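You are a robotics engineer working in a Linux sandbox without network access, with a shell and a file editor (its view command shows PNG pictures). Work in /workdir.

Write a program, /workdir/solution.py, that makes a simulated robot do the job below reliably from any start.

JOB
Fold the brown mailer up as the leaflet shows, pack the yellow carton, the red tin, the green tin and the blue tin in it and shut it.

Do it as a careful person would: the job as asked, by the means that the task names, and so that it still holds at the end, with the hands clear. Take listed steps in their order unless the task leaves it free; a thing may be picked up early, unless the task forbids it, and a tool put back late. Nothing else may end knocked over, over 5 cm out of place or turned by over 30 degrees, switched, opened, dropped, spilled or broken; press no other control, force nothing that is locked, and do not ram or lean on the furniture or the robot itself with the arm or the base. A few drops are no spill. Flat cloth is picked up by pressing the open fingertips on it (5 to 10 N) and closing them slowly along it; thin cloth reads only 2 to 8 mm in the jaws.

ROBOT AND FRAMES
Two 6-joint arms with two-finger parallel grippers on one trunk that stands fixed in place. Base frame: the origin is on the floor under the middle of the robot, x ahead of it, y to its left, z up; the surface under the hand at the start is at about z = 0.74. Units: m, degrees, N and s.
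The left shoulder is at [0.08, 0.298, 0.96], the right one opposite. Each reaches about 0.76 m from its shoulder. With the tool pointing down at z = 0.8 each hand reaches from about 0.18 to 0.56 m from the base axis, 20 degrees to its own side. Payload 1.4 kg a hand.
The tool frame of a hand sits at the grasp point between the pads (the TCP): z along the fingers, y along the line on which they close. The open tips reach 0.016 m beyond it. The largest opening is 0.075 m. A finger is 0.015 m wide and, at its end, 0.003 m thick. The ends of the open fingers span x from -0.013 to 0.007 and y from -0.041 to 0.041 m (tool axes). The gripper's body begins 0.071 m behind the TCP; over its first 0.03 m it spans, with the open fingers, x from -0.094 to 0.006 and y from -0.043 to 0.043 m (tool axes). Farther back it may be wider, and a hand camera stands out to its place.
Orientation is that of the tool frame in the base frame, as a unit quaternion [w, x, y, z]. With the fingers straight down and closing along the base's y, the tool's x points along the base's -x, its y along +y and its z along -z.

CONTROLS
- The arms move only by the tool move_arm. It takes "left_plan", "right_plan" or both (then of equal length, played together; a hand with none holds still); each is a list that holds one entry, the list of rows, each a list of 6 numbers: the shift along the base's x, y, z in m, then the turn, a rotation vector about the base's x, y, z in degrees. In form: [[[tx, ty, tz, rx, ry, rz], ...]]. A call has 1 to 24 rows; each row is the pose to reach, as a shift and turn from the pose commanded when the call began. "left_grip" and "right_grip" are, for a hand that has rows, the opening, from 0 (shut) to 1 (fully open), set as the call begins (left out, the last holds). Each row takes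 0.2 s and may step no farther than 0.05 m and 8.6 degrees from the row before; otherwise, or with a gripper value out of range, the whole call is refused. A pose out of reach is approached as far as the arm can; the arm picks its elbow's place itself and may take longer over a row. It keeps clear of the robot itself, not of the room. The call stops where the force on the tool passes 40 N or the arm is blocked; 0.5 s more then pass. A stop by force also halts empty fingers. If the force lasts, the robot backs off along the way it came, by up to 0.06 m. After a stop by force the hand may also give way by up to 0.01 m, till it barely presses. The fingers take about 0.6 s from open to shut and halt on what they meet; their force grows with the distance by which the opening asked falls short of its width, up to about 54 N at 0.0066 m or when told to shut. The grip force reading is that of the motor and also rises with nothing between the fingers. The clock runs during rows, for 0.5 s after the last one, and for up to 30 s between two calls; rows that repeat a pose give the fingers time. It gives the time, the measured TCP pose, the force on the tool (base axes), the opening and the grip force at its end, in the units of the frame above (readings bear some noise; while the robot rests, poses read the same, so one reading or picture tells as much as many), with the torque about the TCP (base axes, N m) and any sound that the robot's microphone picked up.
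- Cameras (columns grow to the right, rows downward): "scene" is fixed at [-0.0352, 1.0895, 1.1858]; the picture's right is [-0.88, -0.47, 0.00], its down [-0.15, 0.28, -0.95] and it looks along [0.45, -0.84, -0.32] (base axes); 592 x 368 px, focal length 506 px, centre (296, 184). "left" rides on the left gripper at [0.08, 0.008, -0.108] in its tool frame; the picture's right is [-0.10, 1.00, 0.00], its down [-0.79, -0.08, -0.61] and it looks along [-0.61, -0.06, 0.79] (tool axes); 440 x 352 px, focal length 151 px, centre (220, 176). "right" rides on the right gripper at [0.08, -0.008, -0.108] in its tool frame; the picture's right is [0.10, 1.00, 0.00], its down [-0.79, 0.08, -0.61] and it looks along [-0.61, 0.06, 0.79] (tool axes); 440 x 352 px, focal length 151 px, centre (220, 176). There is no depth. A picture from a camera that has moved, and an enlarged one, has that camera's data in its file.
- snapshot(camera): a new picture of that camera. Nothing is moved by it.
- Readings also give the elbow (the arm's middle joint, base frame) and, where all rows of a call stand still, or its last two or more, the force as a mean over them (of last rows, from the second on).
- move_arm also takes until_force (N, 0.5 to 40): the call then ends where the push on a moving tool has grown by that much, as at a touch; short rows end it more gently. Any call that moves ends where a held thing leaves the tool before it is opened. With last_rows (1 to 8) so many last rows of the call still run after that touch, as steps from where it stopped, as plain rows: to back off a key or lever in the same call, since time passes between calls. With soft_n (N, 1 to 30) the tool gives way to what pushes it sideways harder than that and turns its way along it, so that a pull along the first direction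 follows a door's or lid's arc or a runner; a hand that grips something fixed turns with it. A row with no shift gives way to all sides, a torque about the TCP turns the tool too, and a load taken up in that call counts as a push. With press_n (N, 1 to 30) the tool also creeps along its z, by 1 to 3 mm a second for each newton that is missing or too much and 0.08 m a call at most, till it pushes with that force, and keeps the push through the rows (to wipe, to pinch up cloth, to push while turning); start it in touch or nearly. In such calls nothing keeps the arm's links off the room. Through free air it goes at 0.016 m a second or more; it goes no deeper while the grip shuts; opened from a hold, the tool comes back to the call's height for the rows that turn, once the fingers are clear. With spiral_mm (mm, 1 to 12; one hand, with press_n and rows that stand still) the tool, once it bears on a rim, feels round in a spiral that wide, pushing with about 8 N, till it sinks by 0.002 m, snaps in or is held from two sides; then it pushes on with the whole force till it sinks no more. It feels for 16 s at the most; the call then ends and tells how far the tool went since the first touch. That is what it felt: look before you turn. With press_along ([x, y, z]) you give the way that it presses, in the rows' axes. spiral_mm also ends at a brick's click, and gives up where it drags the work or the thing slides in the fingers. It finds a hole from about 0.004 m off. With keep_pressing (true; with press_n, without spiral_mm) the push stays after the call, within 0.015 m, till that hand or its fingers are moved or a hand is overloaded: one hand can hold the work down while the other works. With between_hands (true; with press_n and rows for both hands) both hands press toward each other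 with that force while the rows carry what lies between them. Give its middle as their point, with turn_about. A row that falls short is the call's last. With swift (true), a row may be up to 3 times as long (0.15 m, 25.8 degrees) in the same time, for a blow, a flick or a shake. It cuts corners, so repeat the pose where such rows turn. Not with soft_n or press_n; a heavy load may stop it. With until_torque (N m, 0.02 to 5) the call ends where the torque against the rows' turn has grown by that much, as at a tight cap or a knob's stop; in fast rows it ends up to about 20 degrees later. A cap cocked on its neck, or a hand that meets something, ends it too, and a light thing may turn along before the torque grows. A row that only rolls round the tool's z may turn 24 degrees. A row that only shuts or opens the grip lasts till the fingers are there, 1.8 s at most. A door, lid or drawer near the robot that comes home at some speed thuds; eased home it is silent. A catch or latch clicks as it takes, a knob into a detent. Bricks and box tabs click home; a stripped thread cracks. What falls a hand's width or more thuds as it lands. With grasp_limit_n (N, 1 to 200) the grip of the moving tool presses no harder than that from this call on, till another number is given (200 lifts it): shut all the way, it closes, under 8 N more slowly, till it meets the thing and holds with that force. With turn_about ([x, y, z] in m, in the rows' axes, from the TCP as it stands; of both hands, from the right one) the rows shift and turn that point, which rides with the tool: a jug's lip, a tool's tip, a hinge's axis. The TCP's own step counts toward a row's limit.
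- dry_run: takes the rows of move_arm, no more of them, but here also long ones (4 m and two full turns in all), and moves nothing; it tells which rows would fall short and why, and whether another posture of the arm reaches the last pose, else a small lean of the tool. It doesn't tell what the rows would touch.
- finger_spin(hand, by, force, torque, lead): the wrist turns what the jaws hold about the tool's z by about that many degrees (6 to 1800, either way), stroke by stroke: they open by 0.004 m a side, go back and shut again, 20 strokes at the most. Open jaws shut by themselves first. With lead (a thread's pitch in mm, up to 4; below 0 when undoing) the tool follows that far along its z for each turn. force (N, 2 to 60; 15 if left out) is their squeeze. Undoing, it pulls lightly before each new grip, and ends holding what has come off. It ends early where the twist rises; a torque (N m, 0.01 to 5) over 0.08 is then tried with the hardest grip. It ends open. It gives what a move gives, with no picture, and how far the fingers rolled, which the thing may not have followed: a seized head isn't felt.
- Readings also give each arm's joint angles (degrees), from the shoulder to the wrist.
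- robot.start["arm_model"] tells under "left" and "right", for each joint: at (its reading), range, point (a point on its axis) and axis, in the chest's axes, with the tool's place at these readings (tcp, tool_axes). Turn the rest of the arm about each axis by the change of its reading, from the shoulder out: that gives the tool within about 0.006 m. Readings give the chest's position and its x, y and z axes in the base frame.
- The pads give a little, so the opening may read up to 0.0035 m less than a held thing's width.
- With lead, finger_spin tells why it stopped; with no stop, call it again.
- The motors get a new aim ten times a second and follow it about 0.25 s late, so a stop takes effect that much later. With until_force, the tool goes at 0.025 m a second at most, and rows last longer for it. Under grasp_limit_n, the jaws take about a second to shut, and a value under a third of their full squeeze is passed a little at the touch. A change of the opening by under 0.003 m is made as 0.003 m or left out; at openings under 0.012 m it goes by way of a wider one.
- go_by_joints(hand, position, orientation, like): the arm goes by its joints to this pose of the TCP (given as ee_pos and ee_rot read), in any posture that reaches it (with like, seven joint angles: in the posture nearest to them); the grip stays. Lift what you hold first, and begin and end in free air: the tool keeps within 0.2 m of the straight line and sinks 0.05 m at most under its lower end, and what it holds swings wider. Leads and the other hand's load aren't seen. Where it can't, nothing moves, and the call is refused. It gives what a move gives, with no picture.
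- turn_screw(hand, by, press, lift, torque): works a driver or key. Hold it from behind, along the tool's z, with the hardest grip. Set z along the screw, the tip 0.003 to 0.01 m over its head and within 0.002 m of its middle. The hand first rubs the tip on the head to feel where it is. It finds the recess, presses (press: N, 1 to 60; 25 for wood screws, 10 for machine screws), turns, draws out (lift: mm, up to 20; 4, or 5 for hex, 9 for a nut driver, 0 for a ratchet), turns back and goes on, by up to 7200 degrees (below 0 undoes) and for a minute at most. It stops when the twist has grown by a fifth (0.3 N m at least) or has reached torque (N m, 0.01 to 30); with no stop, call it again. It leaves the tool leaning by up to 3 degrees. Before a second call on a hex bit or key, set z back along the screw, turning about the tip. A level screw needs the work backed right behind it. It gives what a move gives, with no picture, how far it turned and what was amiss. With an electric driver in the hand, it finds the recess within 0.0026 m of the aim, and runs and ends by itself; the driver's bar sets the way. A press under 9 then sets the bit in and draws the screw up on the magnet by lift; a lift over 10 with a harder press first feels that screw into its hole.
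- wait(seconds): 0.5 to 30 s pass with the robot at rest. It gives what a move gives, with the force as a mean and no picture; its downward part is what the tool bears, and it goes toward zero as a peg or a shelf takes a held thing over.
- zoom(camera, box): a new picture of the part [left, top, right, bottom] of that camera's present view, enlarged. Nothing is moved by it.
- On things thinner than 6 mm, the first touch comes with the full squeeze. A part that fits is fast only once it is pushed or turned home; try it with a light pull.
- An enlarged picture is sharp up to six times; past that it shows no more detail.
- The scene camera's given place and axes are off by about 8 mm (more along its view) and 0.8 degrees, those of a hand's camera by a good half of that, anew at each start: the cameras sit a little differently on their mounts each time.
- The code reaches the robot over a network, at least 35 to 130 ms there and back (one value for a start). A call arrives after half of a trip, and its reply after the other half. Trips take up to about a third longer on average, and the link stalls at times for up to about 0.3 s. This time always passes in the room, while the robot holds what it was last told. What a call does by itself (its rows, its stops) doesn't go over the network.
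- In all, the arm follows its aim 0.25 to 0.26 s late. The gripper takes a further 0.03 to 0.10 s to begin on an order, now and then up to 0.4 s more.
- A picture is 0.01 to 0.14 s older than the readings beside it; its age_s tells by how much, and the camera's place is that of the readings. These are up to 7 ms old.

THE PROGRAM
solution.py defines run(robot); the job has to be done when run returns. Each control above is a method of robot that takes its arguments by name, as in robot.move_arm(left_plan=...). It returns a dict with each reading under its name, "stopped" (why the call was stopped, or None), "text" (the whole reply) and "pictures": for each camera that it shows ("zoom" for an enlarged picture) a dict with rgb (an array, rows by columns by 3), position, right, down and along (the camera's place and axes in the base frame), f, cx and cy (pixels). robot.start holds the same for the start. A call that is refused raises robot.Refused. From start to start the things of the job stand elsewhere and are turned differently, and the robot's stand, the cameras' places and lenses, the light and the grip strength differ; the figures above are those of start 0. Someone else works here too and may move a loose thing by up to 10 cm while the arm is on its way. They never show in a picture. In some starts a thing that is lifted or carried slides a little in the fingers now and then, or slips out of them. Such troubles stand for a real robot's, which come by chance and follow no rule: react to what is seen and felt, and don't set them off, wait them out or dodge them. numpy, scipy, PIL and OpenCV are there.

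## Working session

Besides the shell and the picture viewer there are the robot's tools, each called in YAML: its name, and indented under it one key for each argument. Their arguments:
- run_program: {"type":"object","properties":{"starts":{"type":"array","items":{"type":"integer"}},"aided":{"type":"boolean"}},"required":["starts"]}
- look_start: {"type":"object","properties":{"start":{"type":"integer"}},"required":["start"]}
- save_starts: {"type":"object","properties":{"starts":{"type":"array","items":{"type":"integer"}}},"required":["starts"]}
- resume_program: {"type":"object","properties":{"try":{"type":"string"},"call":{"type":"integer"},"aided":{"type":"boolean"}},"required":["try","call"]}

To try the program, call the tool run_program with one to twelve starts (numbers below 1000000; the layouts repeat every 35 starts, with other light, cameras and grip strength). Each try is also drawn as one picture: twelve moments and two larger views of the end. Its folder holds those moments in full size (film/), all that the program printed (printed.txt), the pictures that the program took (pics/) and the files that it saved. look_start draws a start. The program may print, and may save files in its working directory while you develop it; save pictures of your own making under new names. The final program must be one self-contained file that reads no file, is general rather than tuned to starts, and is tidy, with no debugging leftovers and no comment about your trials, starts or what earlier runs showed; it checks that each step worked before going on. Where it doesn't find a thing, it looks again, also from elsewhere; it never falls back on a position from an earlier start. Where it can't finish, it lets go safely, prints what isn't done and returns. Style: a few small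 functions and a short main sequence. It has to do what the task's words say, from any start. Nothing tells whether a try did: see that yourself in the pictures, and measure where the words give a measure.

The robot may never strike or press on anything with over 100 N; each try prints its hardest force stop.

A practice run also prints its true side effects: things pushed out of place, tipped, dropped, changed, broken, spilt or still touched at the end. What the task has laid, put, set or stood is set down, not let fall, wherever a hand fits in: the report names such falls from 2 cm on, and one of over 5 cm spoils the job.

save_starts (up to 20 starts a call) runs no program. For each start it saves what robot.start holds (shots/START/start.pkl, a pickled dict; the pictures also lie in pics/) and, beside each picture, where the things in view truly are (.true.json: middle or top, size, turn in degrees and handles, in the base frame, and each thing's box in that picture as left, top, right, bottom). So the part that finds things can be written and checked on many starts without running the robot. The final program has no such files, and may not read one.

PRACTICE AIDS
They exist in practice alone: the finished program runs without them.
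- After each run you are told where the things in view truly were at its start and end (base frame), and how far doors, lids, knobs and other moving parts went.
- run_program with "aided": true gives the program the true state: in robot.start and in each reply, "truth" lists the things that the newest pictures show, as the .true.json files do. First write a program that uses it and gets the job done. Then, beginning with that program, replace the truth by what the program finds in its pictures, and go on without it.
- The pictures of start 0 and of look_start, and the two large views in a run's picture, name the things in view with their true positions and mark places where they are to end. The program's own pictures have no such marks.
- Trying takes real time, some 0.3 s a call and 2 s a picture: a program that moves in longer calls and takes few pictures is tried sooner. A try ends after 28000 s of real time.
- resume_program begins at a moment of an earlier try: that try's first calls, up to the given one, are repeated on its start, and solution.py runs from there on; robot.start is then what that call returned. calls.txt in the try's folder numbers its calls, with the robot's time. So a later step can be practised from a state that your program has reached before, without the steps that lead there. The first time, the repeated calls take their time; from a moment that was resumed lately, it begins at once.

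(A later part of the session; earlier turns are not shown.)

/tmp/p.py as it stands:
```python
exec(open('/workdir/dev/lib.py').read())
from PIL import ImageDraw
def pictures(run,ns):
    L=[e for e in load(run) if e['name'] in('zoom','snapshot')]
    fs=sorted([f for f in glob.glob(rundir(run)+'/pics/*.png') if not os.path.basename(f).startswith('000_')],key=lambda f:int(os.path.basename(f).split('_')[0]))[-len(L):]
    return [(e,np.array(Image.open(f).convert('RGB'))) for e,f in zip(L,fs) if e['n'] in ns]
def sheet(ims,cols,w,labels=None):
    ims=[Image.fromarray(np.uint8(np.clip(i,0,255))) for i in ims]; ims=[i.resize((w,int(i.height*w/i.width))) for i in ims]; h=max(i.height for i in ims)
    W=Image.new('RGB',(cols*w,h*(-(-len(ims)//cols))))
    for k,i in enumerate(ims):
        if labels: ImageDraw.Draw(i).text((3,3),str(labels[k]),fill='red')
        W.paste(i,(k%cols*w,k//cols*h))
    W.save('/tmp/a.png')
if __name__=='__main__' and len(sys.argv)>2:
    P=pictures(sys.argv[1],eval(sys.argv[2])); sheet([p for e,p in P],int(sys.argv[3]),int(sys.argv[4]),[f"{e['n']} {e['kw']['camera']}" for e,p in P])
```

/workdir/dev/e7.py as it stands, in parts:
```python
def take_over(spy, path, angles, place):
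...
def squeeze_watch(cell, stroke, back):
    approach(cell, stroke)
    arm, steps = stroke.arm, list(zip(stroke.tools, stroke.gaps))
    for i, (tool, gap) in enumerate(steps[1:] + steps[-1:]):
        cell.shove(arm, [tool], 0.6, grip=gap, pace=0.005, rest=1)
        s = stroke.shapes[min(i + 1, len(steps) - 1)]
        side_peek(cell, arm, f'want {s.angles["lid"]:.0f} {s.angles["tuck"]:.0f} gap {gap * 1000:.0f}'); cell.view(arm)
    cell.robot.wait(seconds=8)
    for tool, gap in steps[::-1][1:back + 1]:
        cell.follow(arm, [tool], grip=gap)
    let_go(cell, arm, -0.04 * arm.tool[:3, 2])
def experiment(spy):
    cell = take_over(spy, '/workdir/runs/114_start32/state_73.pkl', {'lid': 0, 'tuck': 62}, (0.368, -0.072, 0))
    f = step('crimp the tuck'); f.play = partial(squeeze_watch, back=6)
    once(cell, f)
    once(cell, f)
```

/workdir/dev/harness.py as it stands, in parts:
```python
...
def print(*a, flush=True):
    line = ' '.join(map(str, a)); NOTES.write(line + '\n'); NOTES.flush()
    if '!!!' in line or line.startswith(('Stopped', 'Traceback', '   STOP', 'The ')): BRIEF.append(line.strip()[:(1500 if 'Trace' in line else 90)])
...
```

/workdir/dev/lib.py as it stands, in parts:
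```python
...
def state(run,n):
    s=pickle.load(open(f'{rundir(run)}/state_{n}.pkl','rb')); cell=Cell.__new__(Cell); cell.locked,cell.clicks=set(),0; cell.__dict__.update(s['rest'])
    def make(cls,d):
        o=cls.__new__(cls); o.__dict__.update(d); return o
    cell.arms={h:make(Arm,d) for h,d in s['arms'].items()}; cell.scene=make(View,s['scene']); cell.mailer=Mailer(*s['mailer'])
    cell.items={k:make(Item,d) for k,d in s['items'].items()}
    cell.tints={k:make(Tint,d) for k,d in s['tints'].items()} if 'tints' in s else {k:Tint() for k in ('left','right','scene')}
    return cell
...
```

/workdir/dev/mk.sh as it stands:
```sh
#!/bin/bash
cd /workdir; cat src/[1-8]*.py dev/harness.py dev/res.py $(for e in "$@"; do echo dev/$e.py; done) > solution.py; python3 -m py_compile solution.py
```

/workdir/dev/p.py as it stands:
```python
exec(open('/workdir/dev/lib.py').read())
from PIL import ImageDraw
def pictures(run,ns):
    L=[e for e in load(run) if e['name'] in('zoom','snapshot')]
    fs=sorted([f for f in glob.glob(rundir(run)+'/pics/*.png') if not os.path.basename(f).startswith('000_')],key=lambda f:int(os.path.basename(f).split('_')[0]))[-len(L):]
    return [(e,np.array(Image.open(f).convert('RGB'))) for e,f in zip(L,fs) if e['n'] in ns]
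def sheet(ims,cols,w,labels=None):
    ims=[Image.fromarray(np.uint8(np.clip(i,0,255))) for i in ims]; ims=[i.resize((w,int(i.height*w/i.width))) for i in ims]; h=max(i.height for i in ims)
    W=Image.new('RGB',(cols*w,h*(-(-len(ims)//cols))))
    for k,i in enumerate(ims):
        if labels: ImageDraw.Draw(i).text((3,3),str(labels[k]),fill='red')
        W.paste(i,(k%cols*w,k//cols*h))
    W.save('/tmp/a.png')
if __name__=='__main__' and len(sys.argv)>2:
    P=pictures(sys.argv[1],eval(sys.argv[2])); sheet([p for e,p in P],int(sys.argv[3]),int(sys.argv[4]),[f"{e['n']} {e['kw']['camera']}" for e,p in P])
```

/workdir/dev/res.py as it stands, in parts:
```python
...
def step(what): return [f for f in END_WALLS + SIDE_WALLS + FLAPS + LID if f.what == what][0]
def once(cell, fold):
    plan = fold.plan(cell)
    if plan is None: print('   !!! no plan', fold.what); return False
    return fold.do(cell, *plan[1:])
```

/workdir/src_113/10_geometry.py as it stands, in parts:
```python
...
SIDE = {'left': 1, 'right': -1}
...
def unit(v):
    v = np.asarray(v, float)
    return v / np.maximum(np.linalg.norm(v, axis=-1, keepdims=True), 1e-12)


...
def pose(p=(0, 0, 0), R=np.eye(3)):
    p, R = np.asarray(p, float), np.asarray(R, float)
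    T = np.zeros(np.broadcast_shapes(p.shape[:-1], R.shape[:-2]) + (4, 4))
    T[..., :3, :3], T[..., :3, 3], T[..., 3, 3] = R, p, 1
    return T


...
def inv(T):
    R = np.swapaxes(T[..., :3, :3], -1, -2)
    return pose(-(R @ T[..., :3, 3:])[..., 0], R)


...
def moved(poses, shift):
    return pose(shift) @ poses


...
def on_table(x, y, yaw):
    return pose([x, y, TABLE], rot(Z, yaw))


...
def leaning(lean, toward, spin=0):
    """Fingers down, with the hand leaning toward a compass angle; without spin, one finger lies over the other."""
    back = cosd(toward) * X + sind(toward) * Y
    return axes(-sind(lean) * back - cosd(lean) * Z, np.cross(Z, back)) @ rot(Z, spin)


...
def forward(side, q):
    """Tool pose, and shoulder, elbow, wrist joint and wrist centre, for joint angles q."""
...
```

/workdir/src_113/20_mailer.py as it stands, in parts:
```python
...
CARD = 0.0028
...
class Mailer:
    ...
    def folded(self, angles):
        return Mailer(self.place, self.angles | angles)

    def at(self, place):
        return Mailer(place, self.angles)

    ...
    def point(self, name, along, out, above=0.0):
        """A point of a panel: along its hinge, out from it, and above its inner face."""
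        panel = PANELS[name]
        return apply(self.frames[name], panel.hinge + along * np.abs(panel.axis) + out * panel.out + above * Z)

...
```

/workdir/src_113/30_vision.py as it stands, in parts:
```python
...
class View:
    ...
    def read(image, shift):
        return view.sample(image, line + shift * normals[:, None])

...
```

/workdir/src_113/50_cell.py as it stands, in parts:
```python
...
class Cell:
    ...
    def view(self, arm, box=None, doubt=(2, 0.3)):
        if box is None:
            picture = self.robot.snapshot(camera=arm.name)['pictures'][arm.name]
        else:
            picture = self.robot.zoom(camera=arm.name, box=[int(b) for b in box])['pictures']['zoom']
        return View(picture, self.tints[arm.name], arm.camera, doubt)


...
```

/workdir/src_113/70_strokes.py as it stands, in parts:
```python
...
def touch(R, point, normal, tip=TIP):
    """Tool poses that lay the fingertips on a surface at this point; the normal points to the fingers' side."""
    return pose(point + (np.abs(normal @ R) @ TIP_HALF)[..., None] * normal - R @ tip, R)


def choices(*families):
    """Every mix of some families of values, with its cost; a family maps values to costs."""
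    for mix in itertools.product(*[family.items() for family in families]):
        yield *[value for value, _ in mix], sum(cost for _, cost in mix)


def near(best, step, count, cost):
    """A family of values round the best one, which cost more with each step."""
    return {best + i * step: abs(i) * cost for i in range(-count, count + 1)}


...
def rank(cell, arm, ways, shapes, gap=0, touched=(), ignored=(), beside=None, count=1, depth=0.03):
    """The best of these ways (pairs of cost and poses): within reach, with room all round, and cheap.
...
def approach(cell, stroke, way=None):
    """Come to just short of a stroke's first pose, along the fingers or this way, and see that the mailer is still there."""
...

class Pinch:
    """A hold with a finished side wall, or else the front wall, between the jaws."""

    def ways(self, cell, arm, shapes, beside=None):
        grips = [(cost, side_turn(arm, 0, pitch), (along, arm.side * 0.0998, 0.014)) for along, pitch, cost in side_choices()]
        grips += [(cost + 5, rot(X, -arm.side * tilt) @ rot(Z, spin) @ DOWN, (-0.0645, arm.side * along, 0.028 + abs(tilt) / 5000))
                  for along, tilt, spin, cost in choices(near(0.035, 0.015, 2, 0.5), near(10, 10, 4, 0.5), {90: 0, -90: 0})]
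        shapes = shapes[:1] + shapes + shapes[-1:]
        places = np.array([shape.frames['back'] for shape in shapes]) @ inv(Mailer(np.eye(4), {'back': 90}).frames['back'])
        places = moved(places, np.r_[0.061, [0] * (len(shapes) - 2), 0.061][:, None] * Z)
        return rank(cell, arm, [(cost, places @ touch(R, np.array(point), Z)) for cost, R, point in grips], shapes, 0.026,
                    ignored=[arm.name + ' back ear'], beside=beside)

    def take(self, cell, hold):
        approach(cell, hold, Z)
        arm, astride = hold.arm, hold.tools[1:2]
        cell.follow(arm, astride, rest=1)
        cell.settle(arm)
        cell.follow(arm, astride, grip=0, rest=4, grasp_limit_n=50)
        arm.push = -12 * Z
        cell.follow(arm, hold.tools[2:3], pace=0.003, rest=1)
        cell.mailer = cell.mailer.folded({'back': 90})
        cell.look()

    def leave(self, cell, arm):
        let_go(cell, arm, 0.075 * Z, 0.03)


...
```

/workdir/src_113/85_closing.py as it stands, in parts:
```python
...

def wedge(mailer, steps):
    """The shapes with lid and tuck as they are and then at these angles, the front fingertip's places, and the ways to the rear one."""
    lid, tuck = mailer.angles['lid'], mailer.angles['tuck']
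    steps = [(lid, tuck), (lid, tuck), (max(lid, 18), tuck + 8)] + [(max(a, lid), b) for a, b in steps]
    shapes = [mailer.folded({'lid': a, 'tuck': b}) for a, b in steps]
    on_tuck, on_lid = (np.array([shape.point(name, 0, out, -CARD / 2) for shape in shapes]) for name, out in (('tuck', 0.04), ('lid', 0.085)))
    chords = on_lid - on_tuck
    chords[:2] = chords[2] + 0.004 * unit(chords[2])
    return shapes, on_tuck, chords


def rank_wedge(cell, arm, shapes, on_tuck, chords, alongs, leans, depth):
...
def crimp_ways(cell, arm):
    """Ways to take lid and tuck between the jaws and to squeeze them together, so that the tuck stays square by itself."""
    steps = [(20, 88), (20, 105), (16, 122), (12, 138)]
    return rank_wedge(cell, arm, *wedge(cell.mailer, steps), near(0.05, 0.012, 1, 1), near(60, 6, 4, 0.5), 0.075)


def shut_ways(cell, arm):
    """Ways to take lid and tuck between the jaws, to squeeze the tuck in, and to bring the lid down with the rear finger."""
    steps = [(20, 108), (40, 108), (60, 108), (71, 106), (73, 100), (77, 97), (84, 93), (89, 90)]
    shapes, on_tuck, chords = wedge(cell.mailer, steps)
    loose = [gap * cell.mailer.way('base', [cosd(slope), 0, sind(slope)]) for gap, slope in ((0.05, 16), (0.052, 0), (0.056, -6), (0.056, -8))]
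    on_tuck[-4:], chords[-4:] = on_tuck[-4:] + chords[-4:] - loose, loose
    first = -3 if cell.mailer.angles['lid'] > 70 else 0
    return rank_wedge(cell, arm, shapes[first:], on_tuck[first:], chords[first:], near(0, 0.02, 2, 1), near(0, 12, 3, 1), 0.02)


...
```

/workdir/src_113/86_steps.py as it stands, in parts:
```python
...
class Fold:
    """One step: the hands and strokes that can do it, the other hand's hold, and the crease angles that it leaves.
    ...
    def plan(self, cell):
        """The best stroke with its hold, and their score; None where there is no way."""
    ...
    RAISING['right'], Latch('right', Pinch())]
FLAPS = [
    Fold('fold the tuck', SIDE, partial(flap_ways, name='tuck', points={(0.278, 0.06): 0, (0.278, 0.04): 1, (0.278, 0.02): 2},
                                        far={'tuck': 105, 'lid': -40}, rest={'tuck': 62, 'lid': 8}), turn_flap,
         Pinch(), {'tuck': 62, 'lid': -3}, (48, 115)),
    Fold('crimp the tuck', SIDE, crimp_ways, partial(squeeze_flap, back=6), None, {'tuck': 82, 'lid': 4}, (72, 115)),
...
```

```bash
cd /workdir && python3 - <<'E'
import re
p='src/85_closing.py'; s=open(p).read()
s=s.replace('''def wedge(mailer, steps):
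    """The shapes with lid and tuck as they are and then at these angles, the front fingertip's places, and the ways to the rear one."""
    lid, tuck = mailer.angles['lid'], mailer.angles['tuck']
    steps = [(lid, tuck), (lid, tuck), (max(lid, 18), tuck + 8)] + [(max(a, lid), b) for a, b in steps]
    shapes = [mailer.folded({'lid': a, 'tuck': b}) for a, b in steps]
    on_tuck, on_lid = (np.array([shape.point(name, 0, out, -CARD / 2) for shape in shapes]) for name, out in (('tuck', 0.04), ('lid', 0.085)))
    chords = on_lid - on_tuck
    chords[:2] = chords[2] + 0.004 * unit(chords[2])
''','''def wedge(mailer, steps, radius):
    """The shapes with lid and tuck as they are and then at these angles, the front fingertip's places, and the ways to the rear one."""
    lid, tuck = mailer.angles['lid'], mailer.angles['tuck']
    steps = [(lid, tuck), (lid, tuck), (max(lid, steps[0][0] - 2), tuck + 8)] + [(max(a, lid), b) for a, b in steps]
    shapes = [mailer.folded({'lid': a, 'tuck': b}) for a, b in steps]
    on_tuck, on_lid = (np.array([shape.point(name, 0, out, -CARD / 2) for shape in shapes]) for name, out in (('tuck', radius), ('lid', 0.085)))
    chords = on_lid - on_tuck
    chords[:2] = chords[2] + 0.004 * unit(chords[2])
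''')
s=s.replace('''    steps = [(20, 88), (20, 105), (16, 122), (12, 138)]
    return rank_wedge(cell, arm, *wedge(cell.mailer, steps), near''','''    steps = [(13, 88), (13, 105), (12, 122), (11, 141)]
    return rank_wedge(cell, arm, *wedge(cell.mailer, steps, 0.045), near''')
s=s.replace("shapes, on_tuck, chords = wedge(cell.mailer, steps)\n","shapes, on_tuck, chords = wedge(cell.mailer, steps, 0.04)\n")
open(p,'w').write(s)
p='dev/e7.py'; s=open(p).read()
s=s[:s.index('def experiment')].replace("    approach(cell, stroke)\n","    approach(cell, stroke); stroke.tools = moved(stroke.tools, np.array(ERR) / 1000)\n").replace("; cell.view(arm)","")
s+='''def experiment(spy):
    cell = take_over(spy, '/workdir/runs/114_start32/state_73.pkl', {'lid': 0, 'tuck': 62}, (0.368, -0.072, 0))
    f = step('crimp the tuck'); f.play = partial(squeeze_watch, back=6)
    once(cell, f)
'''
open(p,'w').write(s)
E
echo "ERR = (0, 0, 0)" > dev/p.py; sh dev/mk.sh e7 p; cat > /tmp/w.sh <<'E'
grep "want.*{\|inspect<do\|!!!\|== .* [a-z]* the" /workdir/runs/$1*/notes.txt | cut -c1-170
E
```

```text
(no output)
```

resume_program:
  try: "113_start32"
  call: 1100
  aided: true

```text
start 32: the program ran to its end; ended at 1970 s after 50 calls; force stops 0; side effects: none; picture: runs/116_start32/film.png
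truly, at the start (base frame, m): brown mailer middle [0.353, 0.008, 0.741], turned -88.0 degrees; yellow carton middle [0.554, -0.187, 0.751], turned 23.0 degrees; brown mailer inside top [0.357, 0.008, 0.743], turned -88.0 degrees; red tin middle [0.293, 0.411, 0.75], turned 39.0 degrees; green tin middle [0.258, 0.314, 0.75], turned 8.0 degrees; blue tin middle [0.315, -0.323, 0.75], turned 1.0 degrees; brown mailer left inner wall middle [0.346, 0.215, 0.741], turned to 0.0 degrees (shut 90.0, open 0.0); brown mailer right outer wall middle [0.357, -0.128, 0.741], turned to 0.0 degrees (shut 90.0, open 0.0); brown mailer right front ear middle [0.262, -0.124, 0.741], turned to -0.0 degrees (shut 90.0, open 0.0); brown mailer left wall top middle [0.347, 0.179, 0.741], turned to 0.0 degrees (shut 90.0, open 0.0); brown mailer right wall top middle [0.359, -0.164, 0.741], turned to 0.0 degrees (shut 90.0, open 0.0); brown mailer left outer wall middle [0.348, 0.144, 0.741], turned to 0.0 degrees (shut 90.0, open 0.0); brown mailer right inner wall middle [0.36, -0.199, 0.741], turned to 0.0 degrees (shut 90.0, open 0.0); brown mailer left back ear middle [0.444, 0.139, 0.741], turned to 0.0 degrees (shut 90.0, open 0.0); brown mailer front wall middle [0.257, 0.005, 0.741], turned to 0.0 degrees (shut 90.0, open 0.0); brown mailer right back ear middle [0.452, -0.118, 0.741], turned to 0.0 degrees (shut 90.0, open 0.0)
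truly, at the end (base frame, m): brown mailer middle [0.348, -0.054, 0.741], turned -95.0 degrees; yellow carton middle [0.338, -0.113, 0.754], turned -4.0 degrees; brown mailer inside top [0.352, -0.054, 0.743], turned -95.0 degrees; red tin middle [0.369, -0.033, 0.753], turned -23.0 degrees; green tin middle [0.329, -0.002, 0.753], turned -70.0 degrees; blue tin middle [0.327, -0.06, 0.753], turned 20.0 degrees; brown mailer left lid wing middle [0.425, 0.056, 0.87], turned to 0.1 degrees (shut 90.0, open 0.0); brown mailer right lid wing middle [0.406, -0.175, 0.87], turned to -1.4 degrees (shut 90.0, open 0.0); brown mailer left wall top middle [0.356, 0.046, 0.806], turned to 93.1 degrees (shut 90.0, open 0.0); brown mailer left outer wall middle [0.357, 0.05, 0.774], turned to 89.6 degrees (shut 90.0, open 0.0); brown mailer left inner wall middle [0.356, 0.042, 0.774], turned to 86.3 degrees (shut 90.0, open 0.0); brown mailer tuck flap middle [0.389, -0.057, 0.933], turned to 88.3 degrees (shut 90.0, open 0.0); brown mailer lid middle [0.415, -0.059, 0.869], turned to -1.6 degrees (shut 90.0, open 0.0); brown mailer right wall top middle [0.339, -0.153, 0.806], turned to 93.3 degrees (shut 90.0, open 0.0); brown mailer right outer wall middle [0.339, -0.157, 0.774], turned to 89.6 degrees (shut 90.0, open 0.0); brown mailer right inner wall middle [0.339, -0.15, 0.774], turned to 86.1 degrees (shut 90.0, open 0.0)
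truly, parts that move: brown mailer left inner wall turns from 90 (shut) to 0 (open) degrees: 0 at the start, 0 to 86.3 on the way, 86.3 at the end; brown mailer right outer wall turns from 90 (shut) to 0 (open) degrees: 0 at the start, 0 to 89.6 on the way, 89.6 at the end; brown mailer right front ear turns from 90 (shut) to 0 (open) degrees: -0 at the start, -0 to -0 on the way, -0 at the end; brown mailer left wall top turns from 90 (shut) to 0 (open) degrees: 0 at the start, 0 to 93.1 on the way, 93.1 at the end; brown mailer right wall top turns from 90 (shut) to 0 (open) degrees: 0 at the start, 0 to 93.4 on the way, 93.3 at the end; brown mailer left outer wall turns from 90 (shut) to 0 (open) degrees: 0 at the start, 0 to 89.6 on the way, 89.6 at the end; brown mailer right inner wall turns from 90 (shut) to 0 (open) degrees: 0 at the start, 0 to 86.1 on the way, 86.1 at the end; brown mailer left back ear turns from 90 (shut) to 0 (open) degrees: 0 at the start, 0 to 0 on the way, 0 at the end
end 123 real 34 cpu 3
```

```bash
cd /workdir; sh /tmp/w.sh 116; echo "ERR = (5, 0, 0)" > dev/p.py; sh dev/mk.sh e7 p
```

```text
== 81 crimp the tuck left 10  (real 4, waited 3)
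         want 0 63 gap 74 [360. -62.   0. 741.   0.] {'lid': 2, 'tuck': 60} tip [425.8 -11.8 929.5] gap 74.4 miss [ 1.4 -0.3  1.9]
         want 11 71 gap 70 [360. -62.   0. 741.   0.] {'lid': 15, 'tuck': 66} tip [393.  -12.3 914.8] gap 70.3 miss [-1.7 -1.6  1.8]
         want 13 88 gap 63 [360. -62.   0. 741.   0.] {'lid': 17, 'tuck': 82} tip [387.7 -12.4 909.7] gap 63.4 miss [-3.  -1.9  4.6]
         want 13 105 gap 54 [360. -62.   0. 741.   0.] {'lid': 18, 'tuck': 106} tip [389.6 -11.4 903.3] gap 53.7 miss [-3.2 -0.8  4.5]
         want 12 122 gap 44 [363. -62.  -1. 741.   0.] {'lid': 15, 'tuck': 126} tip [395.6 -12.2 896.2] gap 43.9 miss [-2.7 -1.4  2.5]
         want 11 141 gap 31 [361. -62.   0. 741.   0.] {'lid': 6, 'tuck': 147} tip [408.9 -12.3 891. ] gap 31.0 miss [ 3.1 -1.3  1.5]
         want 11 141 gap 31 [361. -62.   0. 741.   0.] {'lid': 6, 'tuck': 147} tip [408.3 -11.3 890. ] gap 31.0 miss [ 2.5 -0.3  0.5]
   [123] inspect<do [355.  -63.4  -6.3] err [ 7.  -9.4 -1.3] n703 s0.004 lid=-4(-2) tuck=91(88) LW=-1(0) LI=90(86) RW=-2(-1) RI=90(86)
```

resume_program:
  try: "113_start32"
  call: 1100
  aided: true

```text
start 32: the program ran to its end; ended at 1971 s after 51 calls; force stops 0; side effects: none; picture: runs/117_start32/film.png
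truly, at the start (base frame, m): brown mailer middle [0.353, 0.008, 0.741], turned -88.0 degrees; yellow carton middle [0.554, -0.187, 0.751], turned 23.0 degrees; brown mailer inside top [0.357, 0.008, 0.743], turned -88.0 degrees; red tin middle [0.293, 0.411, 0.75], turned 39.0 degrees; green tin middle [0.258, 0.314, 0.75], turned 8.0 degrees; blue tin middle [0.315, -0.323, 0.75], turned 1.0 degrees; brown mailer left inner wall middle [0.346, 0.215, 0.741], turned to 0.0 degrees (shut 90.0, open 0.0); brown mailer right outer wall middle [0.357, -0.128, 0.741], turned to 0.0 degrees (shut 90.0, open 0.0); brown mailer right front ear middle [0.262, -0.124, 0.741], turned to -0.0 degrees (shut 90.0, open 0.0); brown mailer left wall top middle [0.347, 0.179, 0.741], turned to 0.0 degrees (shut 90.0, open 0.0); brown mailer right wall top middle [0.359, -0.164, 0.741], turned to 0.0 degrees (shut 90.0, open 0.0); brown mailer left outer wall middle [0.348, 0.144, 0.741], turned to 0.0 degrees (shut 90.0, open 0.0); brown mailer right inner wall middle [0.36, -0.199, 0.741], turned to 0.0 degrees (shut 90.0, open 0.0); brown mailer left back ear middle [0.444, 0.139, 0.741], turned to 0.0 degrees (shut 90.0, open 0.0); brown mailer front wall middle [0.257, 0.005, 0.741], turned to 0.0 degrees (shut 90.0, open 0.0); brown mailer right back ear middle [0.452, -0.118, 0.741], turned to 0.0 degrees (shut 90.0, open 0.0)
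truly, at the end (base frame, m): brown mailer middle [0.349, -0.06, 0.741], turned -89.0 degrees; yellow carton middle [0.343, -0.12, 0.754], turned 1.0 degrees; brown mailer inside top [0.353, -0.06, 0.743], turned -89.0 degrees; red tin middle [0.366, -0.037, 0.753], turned -18.0 degrees; green tin middle [0.321, -0.009, 0.753], turned -64.0 degrees; blue tin middle [0.322, -0.067, 0.753], turned 26.0 degrees; brown mailer left lid wing middle [0.415, 0.057, 0.87], turned to 0.1 degrees (shut 90.0, open 0.0); brown mailer right lid wing middle [0.419, -0.176, 0.87], turned to -1.4 degrees (shut 90.0, open 0.0); brown mailer left wall top middle [0.347, 0.04, 0.806], turned to 93.0 degrees (shut 90.0, open 0.0); brown mailer left outer wall middle [0.347, 0.043, 0.774], turned to 89.6 degrees (shut 90.0, open 0.0); brown mailer left inner wall middle [0.347, 0.036, 0.774], turned to 86.4 degrees (shut 90.0, open 0.0); brown mailer tuck flap middle [0.391, -0.06, 0.934], turned to 86.8 degrees (shut 90.0, open 0.0); brown mailer lid middle [0.417, -0.059, 0.869], turned to -2.1 degrees (shut 90.0, open 0.0); brown mailer right wall top middle [0.35, -0.161, 0.806], turned to 93.2 degrees (shut 90.0, open 0.0); brown mailer left front ear middle [0.312, 0.039, 0.773], turned to 89.6 degrees (shut 90.0, open 0.0); brown mailer right outer wall middle [0.351, -0.164, 0.774], turned to 89.6 degrees (shut 90.0, open 0.0)
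truly, parts that move: brown mailer left inner wall turns from 90 (shut) to 0 (open) degrees: 0 at the start, 0 to 86.4 on the way, 86.4 at the end; brown mailer right outer wall turns from 90 (shut) to 0 (open) degrees: 0 at the start, 0 to 89.6 on the way, 89.6 at the end; brown mailer right front ear turns from 90 (shut) to 0 (open) degrees: -0 at the start, -0 to -0 on the way, -0 at the end; brown mailer left wall top turns from 90 (shut) to 0 (open) degrees: 0 at the start, 0 to 93.1 on the way, 93 at the end; brown mailer right wall top turns from 90 (shut) to 0 (open) degrees: 0 at the start, 0 to 93.4 on the way, 93.2 at the end; brown mailer left outer wall turns from 90 (shut) to 0 (open) degrees: 0 at the start, 0 to 89.6 on the way, 89.6 at the end; brown mailer right inner wall turns from 90 (shut) to 0 (open) degrees: 0 at the start, 0 to 86.2 on the way, 86.2 at the end; brown mailer left back ear turns from 90 (shut) to 0 (open) degrees: 0 at the start, 0 to 0 on the way, 0 at the end
end 124 real 35 cpu 3
```

```bash
cd /workdir && sh /tmp/w.sh 117; echo "ERR = (-11, 0, 5)" > dev/p.py; sh dev/mk.sh e7 p
```

```text
== 81 crimp the tuck left 10  (real 4, waited 3)
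         want 0 62 gap 75 [360. -62.   0. 741.   0.] {'lid': 1, 'tuck': 60} tip [429.8 -12.  929.1] gap 75.0 miss [ 0.7 -0.6  1. ]
         want 11 70 gap 71 [360. -62.   0. 741.   0.] {'lid': 14, 'tuck': 65} tip [399.1 -11.2 914.9] gap 70.9 miss [ 0.2 -0.5  1.5]
         want 13 88 gap 63 [360. -62.   0. 741.   0.] {'lid': 18, 'tuck': 82} tip [391.6 -11.2 910.5] gap 63.1 miss [-3.6 -0.6  5.4]
         want 13 105 gap 54 [360. -63.   0. 741.   0.] {'lid': 19, 'tuck': 106} tip [391.5 -13.2 903.6] gap 54.4 miss [-5.5 -2.5  4.9]
         want 12 122 gap 44 [367. -64.  -2. 741.   0.] {'lid': 18, 'tuck': 124} tip [399.9 -13.6 898.6] gap 43.7 miss [-2.6 -2.8  4.7]
         want 11 141 gap 31 [367. -64.  -2. 741.   0.] {'lid': 7, 'tuck': 145} tip [413.8 -12.3 891.8] gap 31.5 miss [ 3.7 -1.4  2.3]
         want 11 141 gap 31 [367. -64.  -2. 741.   0.] {'lid': 7, 'tuck': 145} tip [413.3 -11.6 891.3] gap 31.6 miss [ 3.2 -0.7  1.7]
   [124] inspect<do [356.4 -70.8  -0.4] err [  7.4 -10.8  -1.4] n704 s0.007 lid=-3(-2) tuck=90(87) LW=-0(0) LI=90(86) RW=-1(-1) RI=90(86)
```

resume_program:
  try: "113_start32"
  call: 1100
  aided: true

```text
start 32: the program ran to its end; ended at 1969 s after 50 calls; force stops 0; side effects: none; picture: runs/118_start32/film.png
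truly, at the start (base frame, m): brown mailer middle [0.353, 0.008, 0.741], turned -88.0 degrees; yellow carton middle [0.554, -0.187, 0.751], turned 23.0 degrees; brown mailer inside top [0.357, 0.008, 0.743], turned -88.0 degrees; red tin middle [0.293, 0.411, 0.75], turned 39.0 degrees; green tin middle [0.258, 0.314, 0.75], turned 8.0 degrees; blue tin middle [0.315, -0.323, 0.75], turned 1.0 degrees; brown mailer left inner wall middle [0.346, 0.215, 0.741], turned to 0.0 degrees (shut 90.0, open 0.0); brown mailer right outer wall middle [0.357, -0.128, 0.741], turned to 0.0 degrees (shut 90.0, open 0.0); brown mailer right front ear middle [0.262, -0.124, 0.741], turned to -0.0 degrees (shut 90.0, open 0.0); brown mailer left wall top middle [0.347, 0.179, 0.741], turned to 0.0 degrees (shut 90.0, open 0.0); brown mailer right wall top middle [0.359, -0.164, 0.741], turned to 0.0 degrees (shut 90.0, open 0.0); brown mailer left outer wall middle [0.348, 0.144, 0.741], turned to 0.0 degrees (shut 90.0, open 0.0); brown mailer right inner wall middle [0.36, -0.199, 0.741], turned to 0.0 degrees (shut 90.0, open 0.0); brown mailer left back ear middle [0.444, 0.139, 0.741], turned to 0.0 degrees (shut 90.0, open 0.0); brown mailer front wall middle [0.257, 0.005, 0.741], turned to 0.0 degrees (shut 90.0, open 0.0); brown mailer right back ear middle [0.452, -0.118, 0.741], turned to 0.0 degrees (shut 90.0, open 0.0)
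truly, at the end (base frame, m): brown mailer middle [0.349, -0.06, 0.741], turned -85.0 degrees; yellow carton middle [0.346, -0.119, 0.754], turned 5.0 degrees; brown mailer inside top [0.353, -0.06, 0.743], turned -85.0 degrees; red tin middle [0.365, -0.036, 0.753], turned -15.0 degrees; green tin middle [0.321, -0.011, 0.753], turned -62.0 degrees; blue tin middle [0.323, -0.069, 0.753], turned 29.0 degrees; brown mailer left lid wing middle [0.398, 0.061, 0.87], turned to 0.1 degrees (shut 90.0, open 0.0); brown mailer right lid wing middle [0.418, -0.171, 0.87], turned to -1.4 degrees (shut 90.0, open 0.0); brown mailer left wall top middle [0.34, 0.04, 0.806], turned to 93.1 degrees (shut 90.0, open 0.0); brown mailer left outer wall middle [0.34, 0.043, 0.774], turned to 89.6 degrees (shut 90.0, open 0.0); brown mailer tuck flap middle [0.376, -0.058, 0.932], turned to 84.6 degrees (shut 90.0, open 0.0); brown mailer left inner wall middle [0.341, 0.036, 0.774], turned to 86.3 degrees (shut 90.0, open 0.0); brown mailer lid middle [0.408, -0.055, 0.869], turned to 2.0 degrees (shut 90.0, open 0.0); brown mailer right wall top middle [0.357, -0.16, 0.806], turned to 93.3 degrees (shut 90.0, open 0.0); brown mailer right outer wall middle [0.357, -0.163, 0.774], turned to 89.6 degrees (shut 90.0, open 0.0); brown mailer right inner wall middle [0.357, -0.156, 0.774], turned to 86.0 degrees (shut 90.0, open 0.0)
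truly, parts that move: brown mailer left inner wall turns from 90 (shut) to 0 (open) degrees: 0 at the start, 0 to 86.3 on the way, 86.3 at the end; brown mailer right outer wall turns from 90 (shut) to 0 (open) degrees: 0 at the start, 0 to 89.6 on the way, 89.6 at the end; brown mailer right front ear turns from 90 (shut) to 0 (open) degrees: -0 at the start, -0 to -0 on the way, -0 at the end; brown mailer left wall top turns from 90 (shut) to 0 (open) degrees: 0 at the start, 0 to 93.1 on the way, 93.1 at the end; brown mailer right wall top turns from 90 (shut) to 0 (open) degrees: 0 at the start, 0 to 93.4 on the way, 93.3 at the end; brown mailer left outer wall turns from 90 (shut) to 0 (open) degrees: 0 at the start, 0 to 89.6 on the way, 89.6 at the end; brown mailer right inner wall turns from 90 (shut) to 0 (open) degrees: 0 at the start, 0 to 86 on the way, 86 at the end; brown mailer left back ear turns from 90 (shut) to 0 (open) degrees: 0 at the start, 0 to 0 on the way, 0 at the end
end 123 real 31 cpu 3
```

```bash
cd /workdir; sh /tmp/w.sh 118
```

```text
== 81 crimp the tuck left 10  (real 3, waited 2)
         want 0 62 gap 75 [360. -62.   0. 741.   0.] {'lid': 2, 'tuck': 61} tip [414.3 -12.1 934.1] gap 75.0 miss [ 0.6 -0.3  1. ]
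         want 11 70 gap 71 [359. -62.   1. 741.   0.] {'lid': 13, 'tuck': 66} tip [384.7 -12.4 919.9] gap 71.1 miss [ 1.1 -1.6  1.6]
         want 13 88 gap 63 [356. -62.   2. 741.   0.] {'lid': 16, 'tuck': 78} tip [376.8 -12.  912.9] gap 63.1 miss [-2.8 -1.3  2.9]
         want 13 105 gap 54 [355. -62.   2. 741.   0.] {'lid': 16, 'tuck': 98} tip [379.4 -11.4 907.5] gap 54.3 miss [-2.3 -0.6  3.9]
         want 12 122 gap 44 [356. -62.   1. 741.   0.] {'lid': 17, 'tuck': 121} tip [383.9 -11.7 900.8] gap 43.5 miss [-3.2 -0.7  2. ]
         want 11 141 gap 31 [356. -63.   1. 741.   0.] {'lid': 8, 'tuck': 141} tip [396.9 -12.5 896.7] gap 31.6 miss [ 2.4 -1.3  2.1]
         want 11 141 gap 31 [356. -63.   1. 741.   0.] {'lid': 8, 'tuck': 141} tip [396.2 -11.9 895.9] gap 31.6 miss [ 1.5 -0.8  1.3]
   [123] inspect<do [355.5 -69.4   3.5] err [ 6.5 -9.4 -1.5] n799 s0.008 lid=3(2) tuck=86(85) LW=1(0) LI=90(86) RW=-1(-1) RI=90(86)
```

```bash
cd /workdir && python3 - <<'E'
p='src/70_strokes.py'; s=open(p).read()
s=s.replace('''class Pinch:
''','''class RidgePress(Press):
    """A hold with the shut fingertips on top of a finished side wall, which reaches in under a lid that leans forward."""

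    def __init__(self):
        self.turns = list(choices(near(-0.03, 0.015, 1, 1), near(50, 10, 2, 1), near(105, 15, 2, 1), near(0, 45, 4, 0)))

    def ways(self, cell, arm, shapes, beside):
        ways = []
        for along, lean, toward, spin, cost in self.turns:
            tool = shapes[0].place @ touch(leaning(lean, arm.side * toward, spin), np.array([along, arm.side * 0.099, 0.068]), Z)
            ways.append((cost, [tool] * len(shapes) + [moved(tool, 0.03 * Z), tool @ pose(-0.08 * Z)]))
        walls = [f'{arm.name} {part}' for part in ('outer', 'top', 'inner', 'front ear', 'back ear')]
        return rank(cell, arm, ways, shapes + shapes[:1] * 2, touched=walls, beside=beside, depth=0.02)


class Pinch:
''')
open(p,'w').write(s)
p='src/86_steps.py'; s=open(p).read()
s=s.replace('''FLAPS = [
    Fold('fold the tuck', SIDE, partial(flap_ways, name='tuck', points={(0.278, 0.06): 0, (0.278, 0.04): 1, (0.278, 0.02): 2},
                                        far={'tuck': 105, 'lid': -40}, rest={'tuck': 62, 'lid': 8}), turn_flap,
''','''TUCK_WAYS = partial(flap_ways, name='tuck', points={(0.278, 0.06): 0, (0.278, 0.04): 1, (0.278, 0.02): 2})
FLAPS = [
    Fold('stand the lid up', SIDE, partial(TUCK_WAYS, far={'lid': -32}, rest={'lid': 0}), turn_flap, RidgePress(), {'lid': 0}, (-45, 13)),
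    Fold('fold the tuck', SIDE, partial(TUCK_WAYS, far={'tuck': 105, 'lid': -40}, rest={'tuck': 62, 'lid': 8}), turn_flap,
''')
open(p,'w').write(s)
E
cat > /tmp/t3.py <<'E'
exec(open('/workdir/dev/lib.py').read())
import time
cell=state('115_start32',81); M=cell.mailer
def d(p):
    if p is None: return '-'
    s=f'{p[1].arm.name[0]}{p[1].score:.0f}'
    if p[2]: T=inv(p[2].place)@p[2].tools[1]; s+=f'/{p[2].score:.0f}'
    return s
for lid,tuck,lw in ((14,70,0),(20,65,0),(30,60,0),(30,85,0),(20,85,93),(18,0,0)):
    out=[]
    for pl in [(0.36,-0.07,0),(0.38,-0.07,-4),(0.40,-0.07,-4),(0.42,-0.07,-4),(0.45,-0.07,-4),(0.34,-0.07,0),(0.36,-0.03,0),(0.36,-0.11,0)]:
        cell.mailer=M.at(on_table(*pl)).folded({'lid':lid,'tuck':tuck,'left wing':lw}); t=time.time()
        out.append(d(FLAPS[0].plan(cell)))
    print(lid,tuck,lw,out,'%.1f'%(time.time()-t))
E
python3 /tmp/t3.py
```

```text
14 70 0 ['l11/12', 'l11/12', 'l11/12', 'l11/12', 'l11/12', 'l11/12', 'l11/12', 'l11/12'] 0.4
20 65 0 ['l11/12', 'l10/12', 'l10/12', 'l11/12', 'l11/12', 'l11/12', 'r10/12', 'l11/12'] 0.4
30 60 0 ['-', '-', '-', 'r5/12', 'r5/12', '-', '-', '-'] 0.0
30 85 0 ['-', '-', '-', '-', '-', '-', '-', '-'] 0.0
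20 85 93 ['-', '-', '-', '-', '-', '-', '-', '-'] 0.0
18 0 0 ['l10/12', 'l7/12', 'l7/12', 'l6/12', 'l3/12', 'l10/12', 'l9/12', 'l11/12'] 0.3
```

```bash
cd /workdir; ls; diff -r src src_113; cat dev/e7.py dev/p.py dev/mk.sh dev/final.sh
```

```text
__pycache__
dev
pics
runs
shots
solution.py
src
src_102
src_113
src_old
start0
diff -r src/70_strokes.py src_113/70_strokes.py
175,189d174
< class RidgePress(Press):
<     """A hold with the shut fingertips on top of a finished side wall, which reaches in under a lid that leans forward."""
< 
<     def __init__(self):
<         self.turns = list(choices(near(-0.03, 0.015, 1, 1), near(50, 10, 2, 1), near(105, 15, 2, 1), near(0, 45, 4, 0)))
< 
<     def ways(self, cell, arm, shapes, beside):
<         ways = []
<         for along, lean, toward, spin, cost in self.turns:
<             tool = shapes[0].place @ touch(leaning(lean, arm.side * toward, spin), np.array([along, arm.side * 0.099, 0.068]), Z)
<             ways.append((cost, [tool] * len(shapes) + [moved(tool, 0.03 * Z), tool @ pose(-0.08 * Z)]))
<         walls = [f'{arm.name} {part}' for part in ('outer', 'top', 'inner', 'front ear', 'back ear')]
<         return rank(cell, arm, ways, shapes + shapes[:1] * 2, touched=walls, beside=beside, depth=0.02)
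< 
< 
diff -r src/85_closing.py src_113/85_closing.py
41c41
< def wedge(mailer, steps, radius):
---
> def wedge(mailer, steps):
44c44
<     steps = [(lid, tuck), (lid, tuck), (max(lid, steps[0][0] - 2), tuck + 8)] + [(max(a, lid), b) for a, b in steps]
---
>     steps = [(lid, tuck), (lid, tuck), (max(lid, 18), tuck + 8)] + [(max(a, lid), b) for a, b in steps]
46c46
<     on_tuck, on_lid = (np.array([shape.point(name, 0, out, -CARD / 2) for shape in shapes]) for name, out in (('tuck', radius), ('lid', 0.085)))
---
>     on_tuck, on_lid = (np.array([shape.point(name, 0, out, -CARD / 2) for shape in shapes]) for name, out in (('tuck', 0.04), ('lid', 0.085)))
65,66c65,66
<     steps = [(13, 88), (13, 105), (12, 122), (11, 141)]
<     return rank_wedge(cell, arm, *wedge(cell.mailer, steps, 0.045), near(0.05, 0.012, 1, 1), near(60, 6, 4, 0.5), 0.075)
---
>     steps = [(20, 88), (20, 105), (16, 122), (12, 138)]
>     return rank_wedge(cell, arm, *wedge(cell.mailer, steps), near(0.05, 0.012, 1, 1), near(60, 6, 4, 0.5), 0.075)
72c72
<     shapes, on_tuck, chords = wedge(cell.mailer, steps, 0.04)
---
>     shapes, on_tuck, chords = wedge(cell.mailer, steps)
diff -r src/86_steps.py src_113/86_steps.py
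133d132
< TUCK_WAYS = partial(flap_ways, name='tuck', points={(0.278, 0.06): 0, (0.278, 0.04): 1, (0.278, 0.02): 2})
135,136c134,135
<     Fold('stand the lid up', SIDE, partial(TUCK_WAYS, far={'lid': -32}, rest={'lid': 0}), turn_flap, RidgePress(), {'lid': 0}, (-45, 13)),
<     Fold('fold the tuck', SIDE, partial(TUCK_WAYS, far={'tuck': 105, 'lid': -40}, rest={'tuck': 62, 'lid': 8}), turn_flap,
---
>     Fold('fold the tuck', SIDE, partial(flap_ways, name='tuck', points={(0.278, 0.06): 0, (0.278, 0.04): 1, (0.278, 0.02): 2},
>                                         far={'tuck': 105, 'lid': -40}, rest={'tuck': 62, 'lid': 8}), turn_flap,
def take_over(spy, path, angles, place):
    cell = restore(spy, path); cell.items = {}
    r = spy.wait(seconds=0.5)
    for a in cell.arms.values():
        a.read(r); a.slacken()
        x, y, z, w = Rotation.from_matrix(a.reading[:3, :3]).as_quat(); goal = moved(a.reading, 0.01 * Z)
        a.read(cell.robot.go_by_joints(hand=a.name, position=goal[:3, 3].tolist(), orientation=[w, x, y, z])); a.command = goal; a.slacken()
    done = {k: 90 for f in SIDE_WALLS if isinstance(f, Latch) for k in f.leaves}
    cell.locked = set(done); cell.mailer = Mailer(on_table(*place), done | angles)
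    cell.loose = {'lid', 'tuck', 'left wing', 'right wing'}
    cell.inspect({k: (v - 20, v + 20) for k, v in angles.items()})
    return cell
def side_peek(cell, arm, tag):
    cell.robot.snapshot(camera=cell.other(arm).name); t = dict((x['name'], x) for x in cell.robot.truth or [])
    peek(cell, tag); t.update((x['name'], x) for x in cell.robot.truth or []); t = list(t.values())
    a = true_angles(t); print('        ', tag, true_place(t), {k: round(a[k]) for k in ('lid', 'tuck') if k in a}, 'tip', arm.tip * 1000, 'gap %.1f' % (arm.gap * 1000), 'miss', offset(arm.aim, arm.tool)[:3] * 1000)
def squeeze_watch(cell, stroke, back):
    approach(cell, stroke); stroke.tools = moved(stroke.tools, np.array(ERR) / 1000)
    arm, steps = stroke.arm, list(zip(stroke.tools, stroke.gaps))
    for i, (tool, gap) in enumerate(steps[1:] + steps[-1:]):
        cell.shove(arm, [tool], 0.6, grip=gap, pace=0.005, rest=1)
        s = stroke.shapes[min(i + 1, len(steps) - 1)]
        side_peek(cell, arm, f'want {s.angles["lid"]:.0f} {s.angles["tuck"]:.0f} gap {gap * 1000:.0f}')
    cell.robot.wait(seconds=8)
    for tool, gap in steps[::-1][1:back + 1]:
        cell.follow(arm, [tool], grip=gap)
    let_go(cell, arm, -0.04 * arm.tool[:3, 2])
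def experiment(spy):
    cell = take_over(spy, '/workdir/runs/114_start32/state_73.pkl', {'lid': 0, 'tuck': 62}, (0.368, -0.072, 0))
    f = step('crimp the tuck'); f.play = partial(squeeze_watch, back=6)
    once(cell, f)
ERR = (-11, 0, 5)
#!/bin/bash
cd /workdir; cat src/[1-8]*.py dev/harness.py dev/res.py $(for e in "$@"; do echo dev/$e.py; done) > solution.py; python3 -m py_compile solution.py
#!/bin/sh
cd /workdir; cat src/[1-8]*.py > solution.py; python3 -m py_compile solution.py
```

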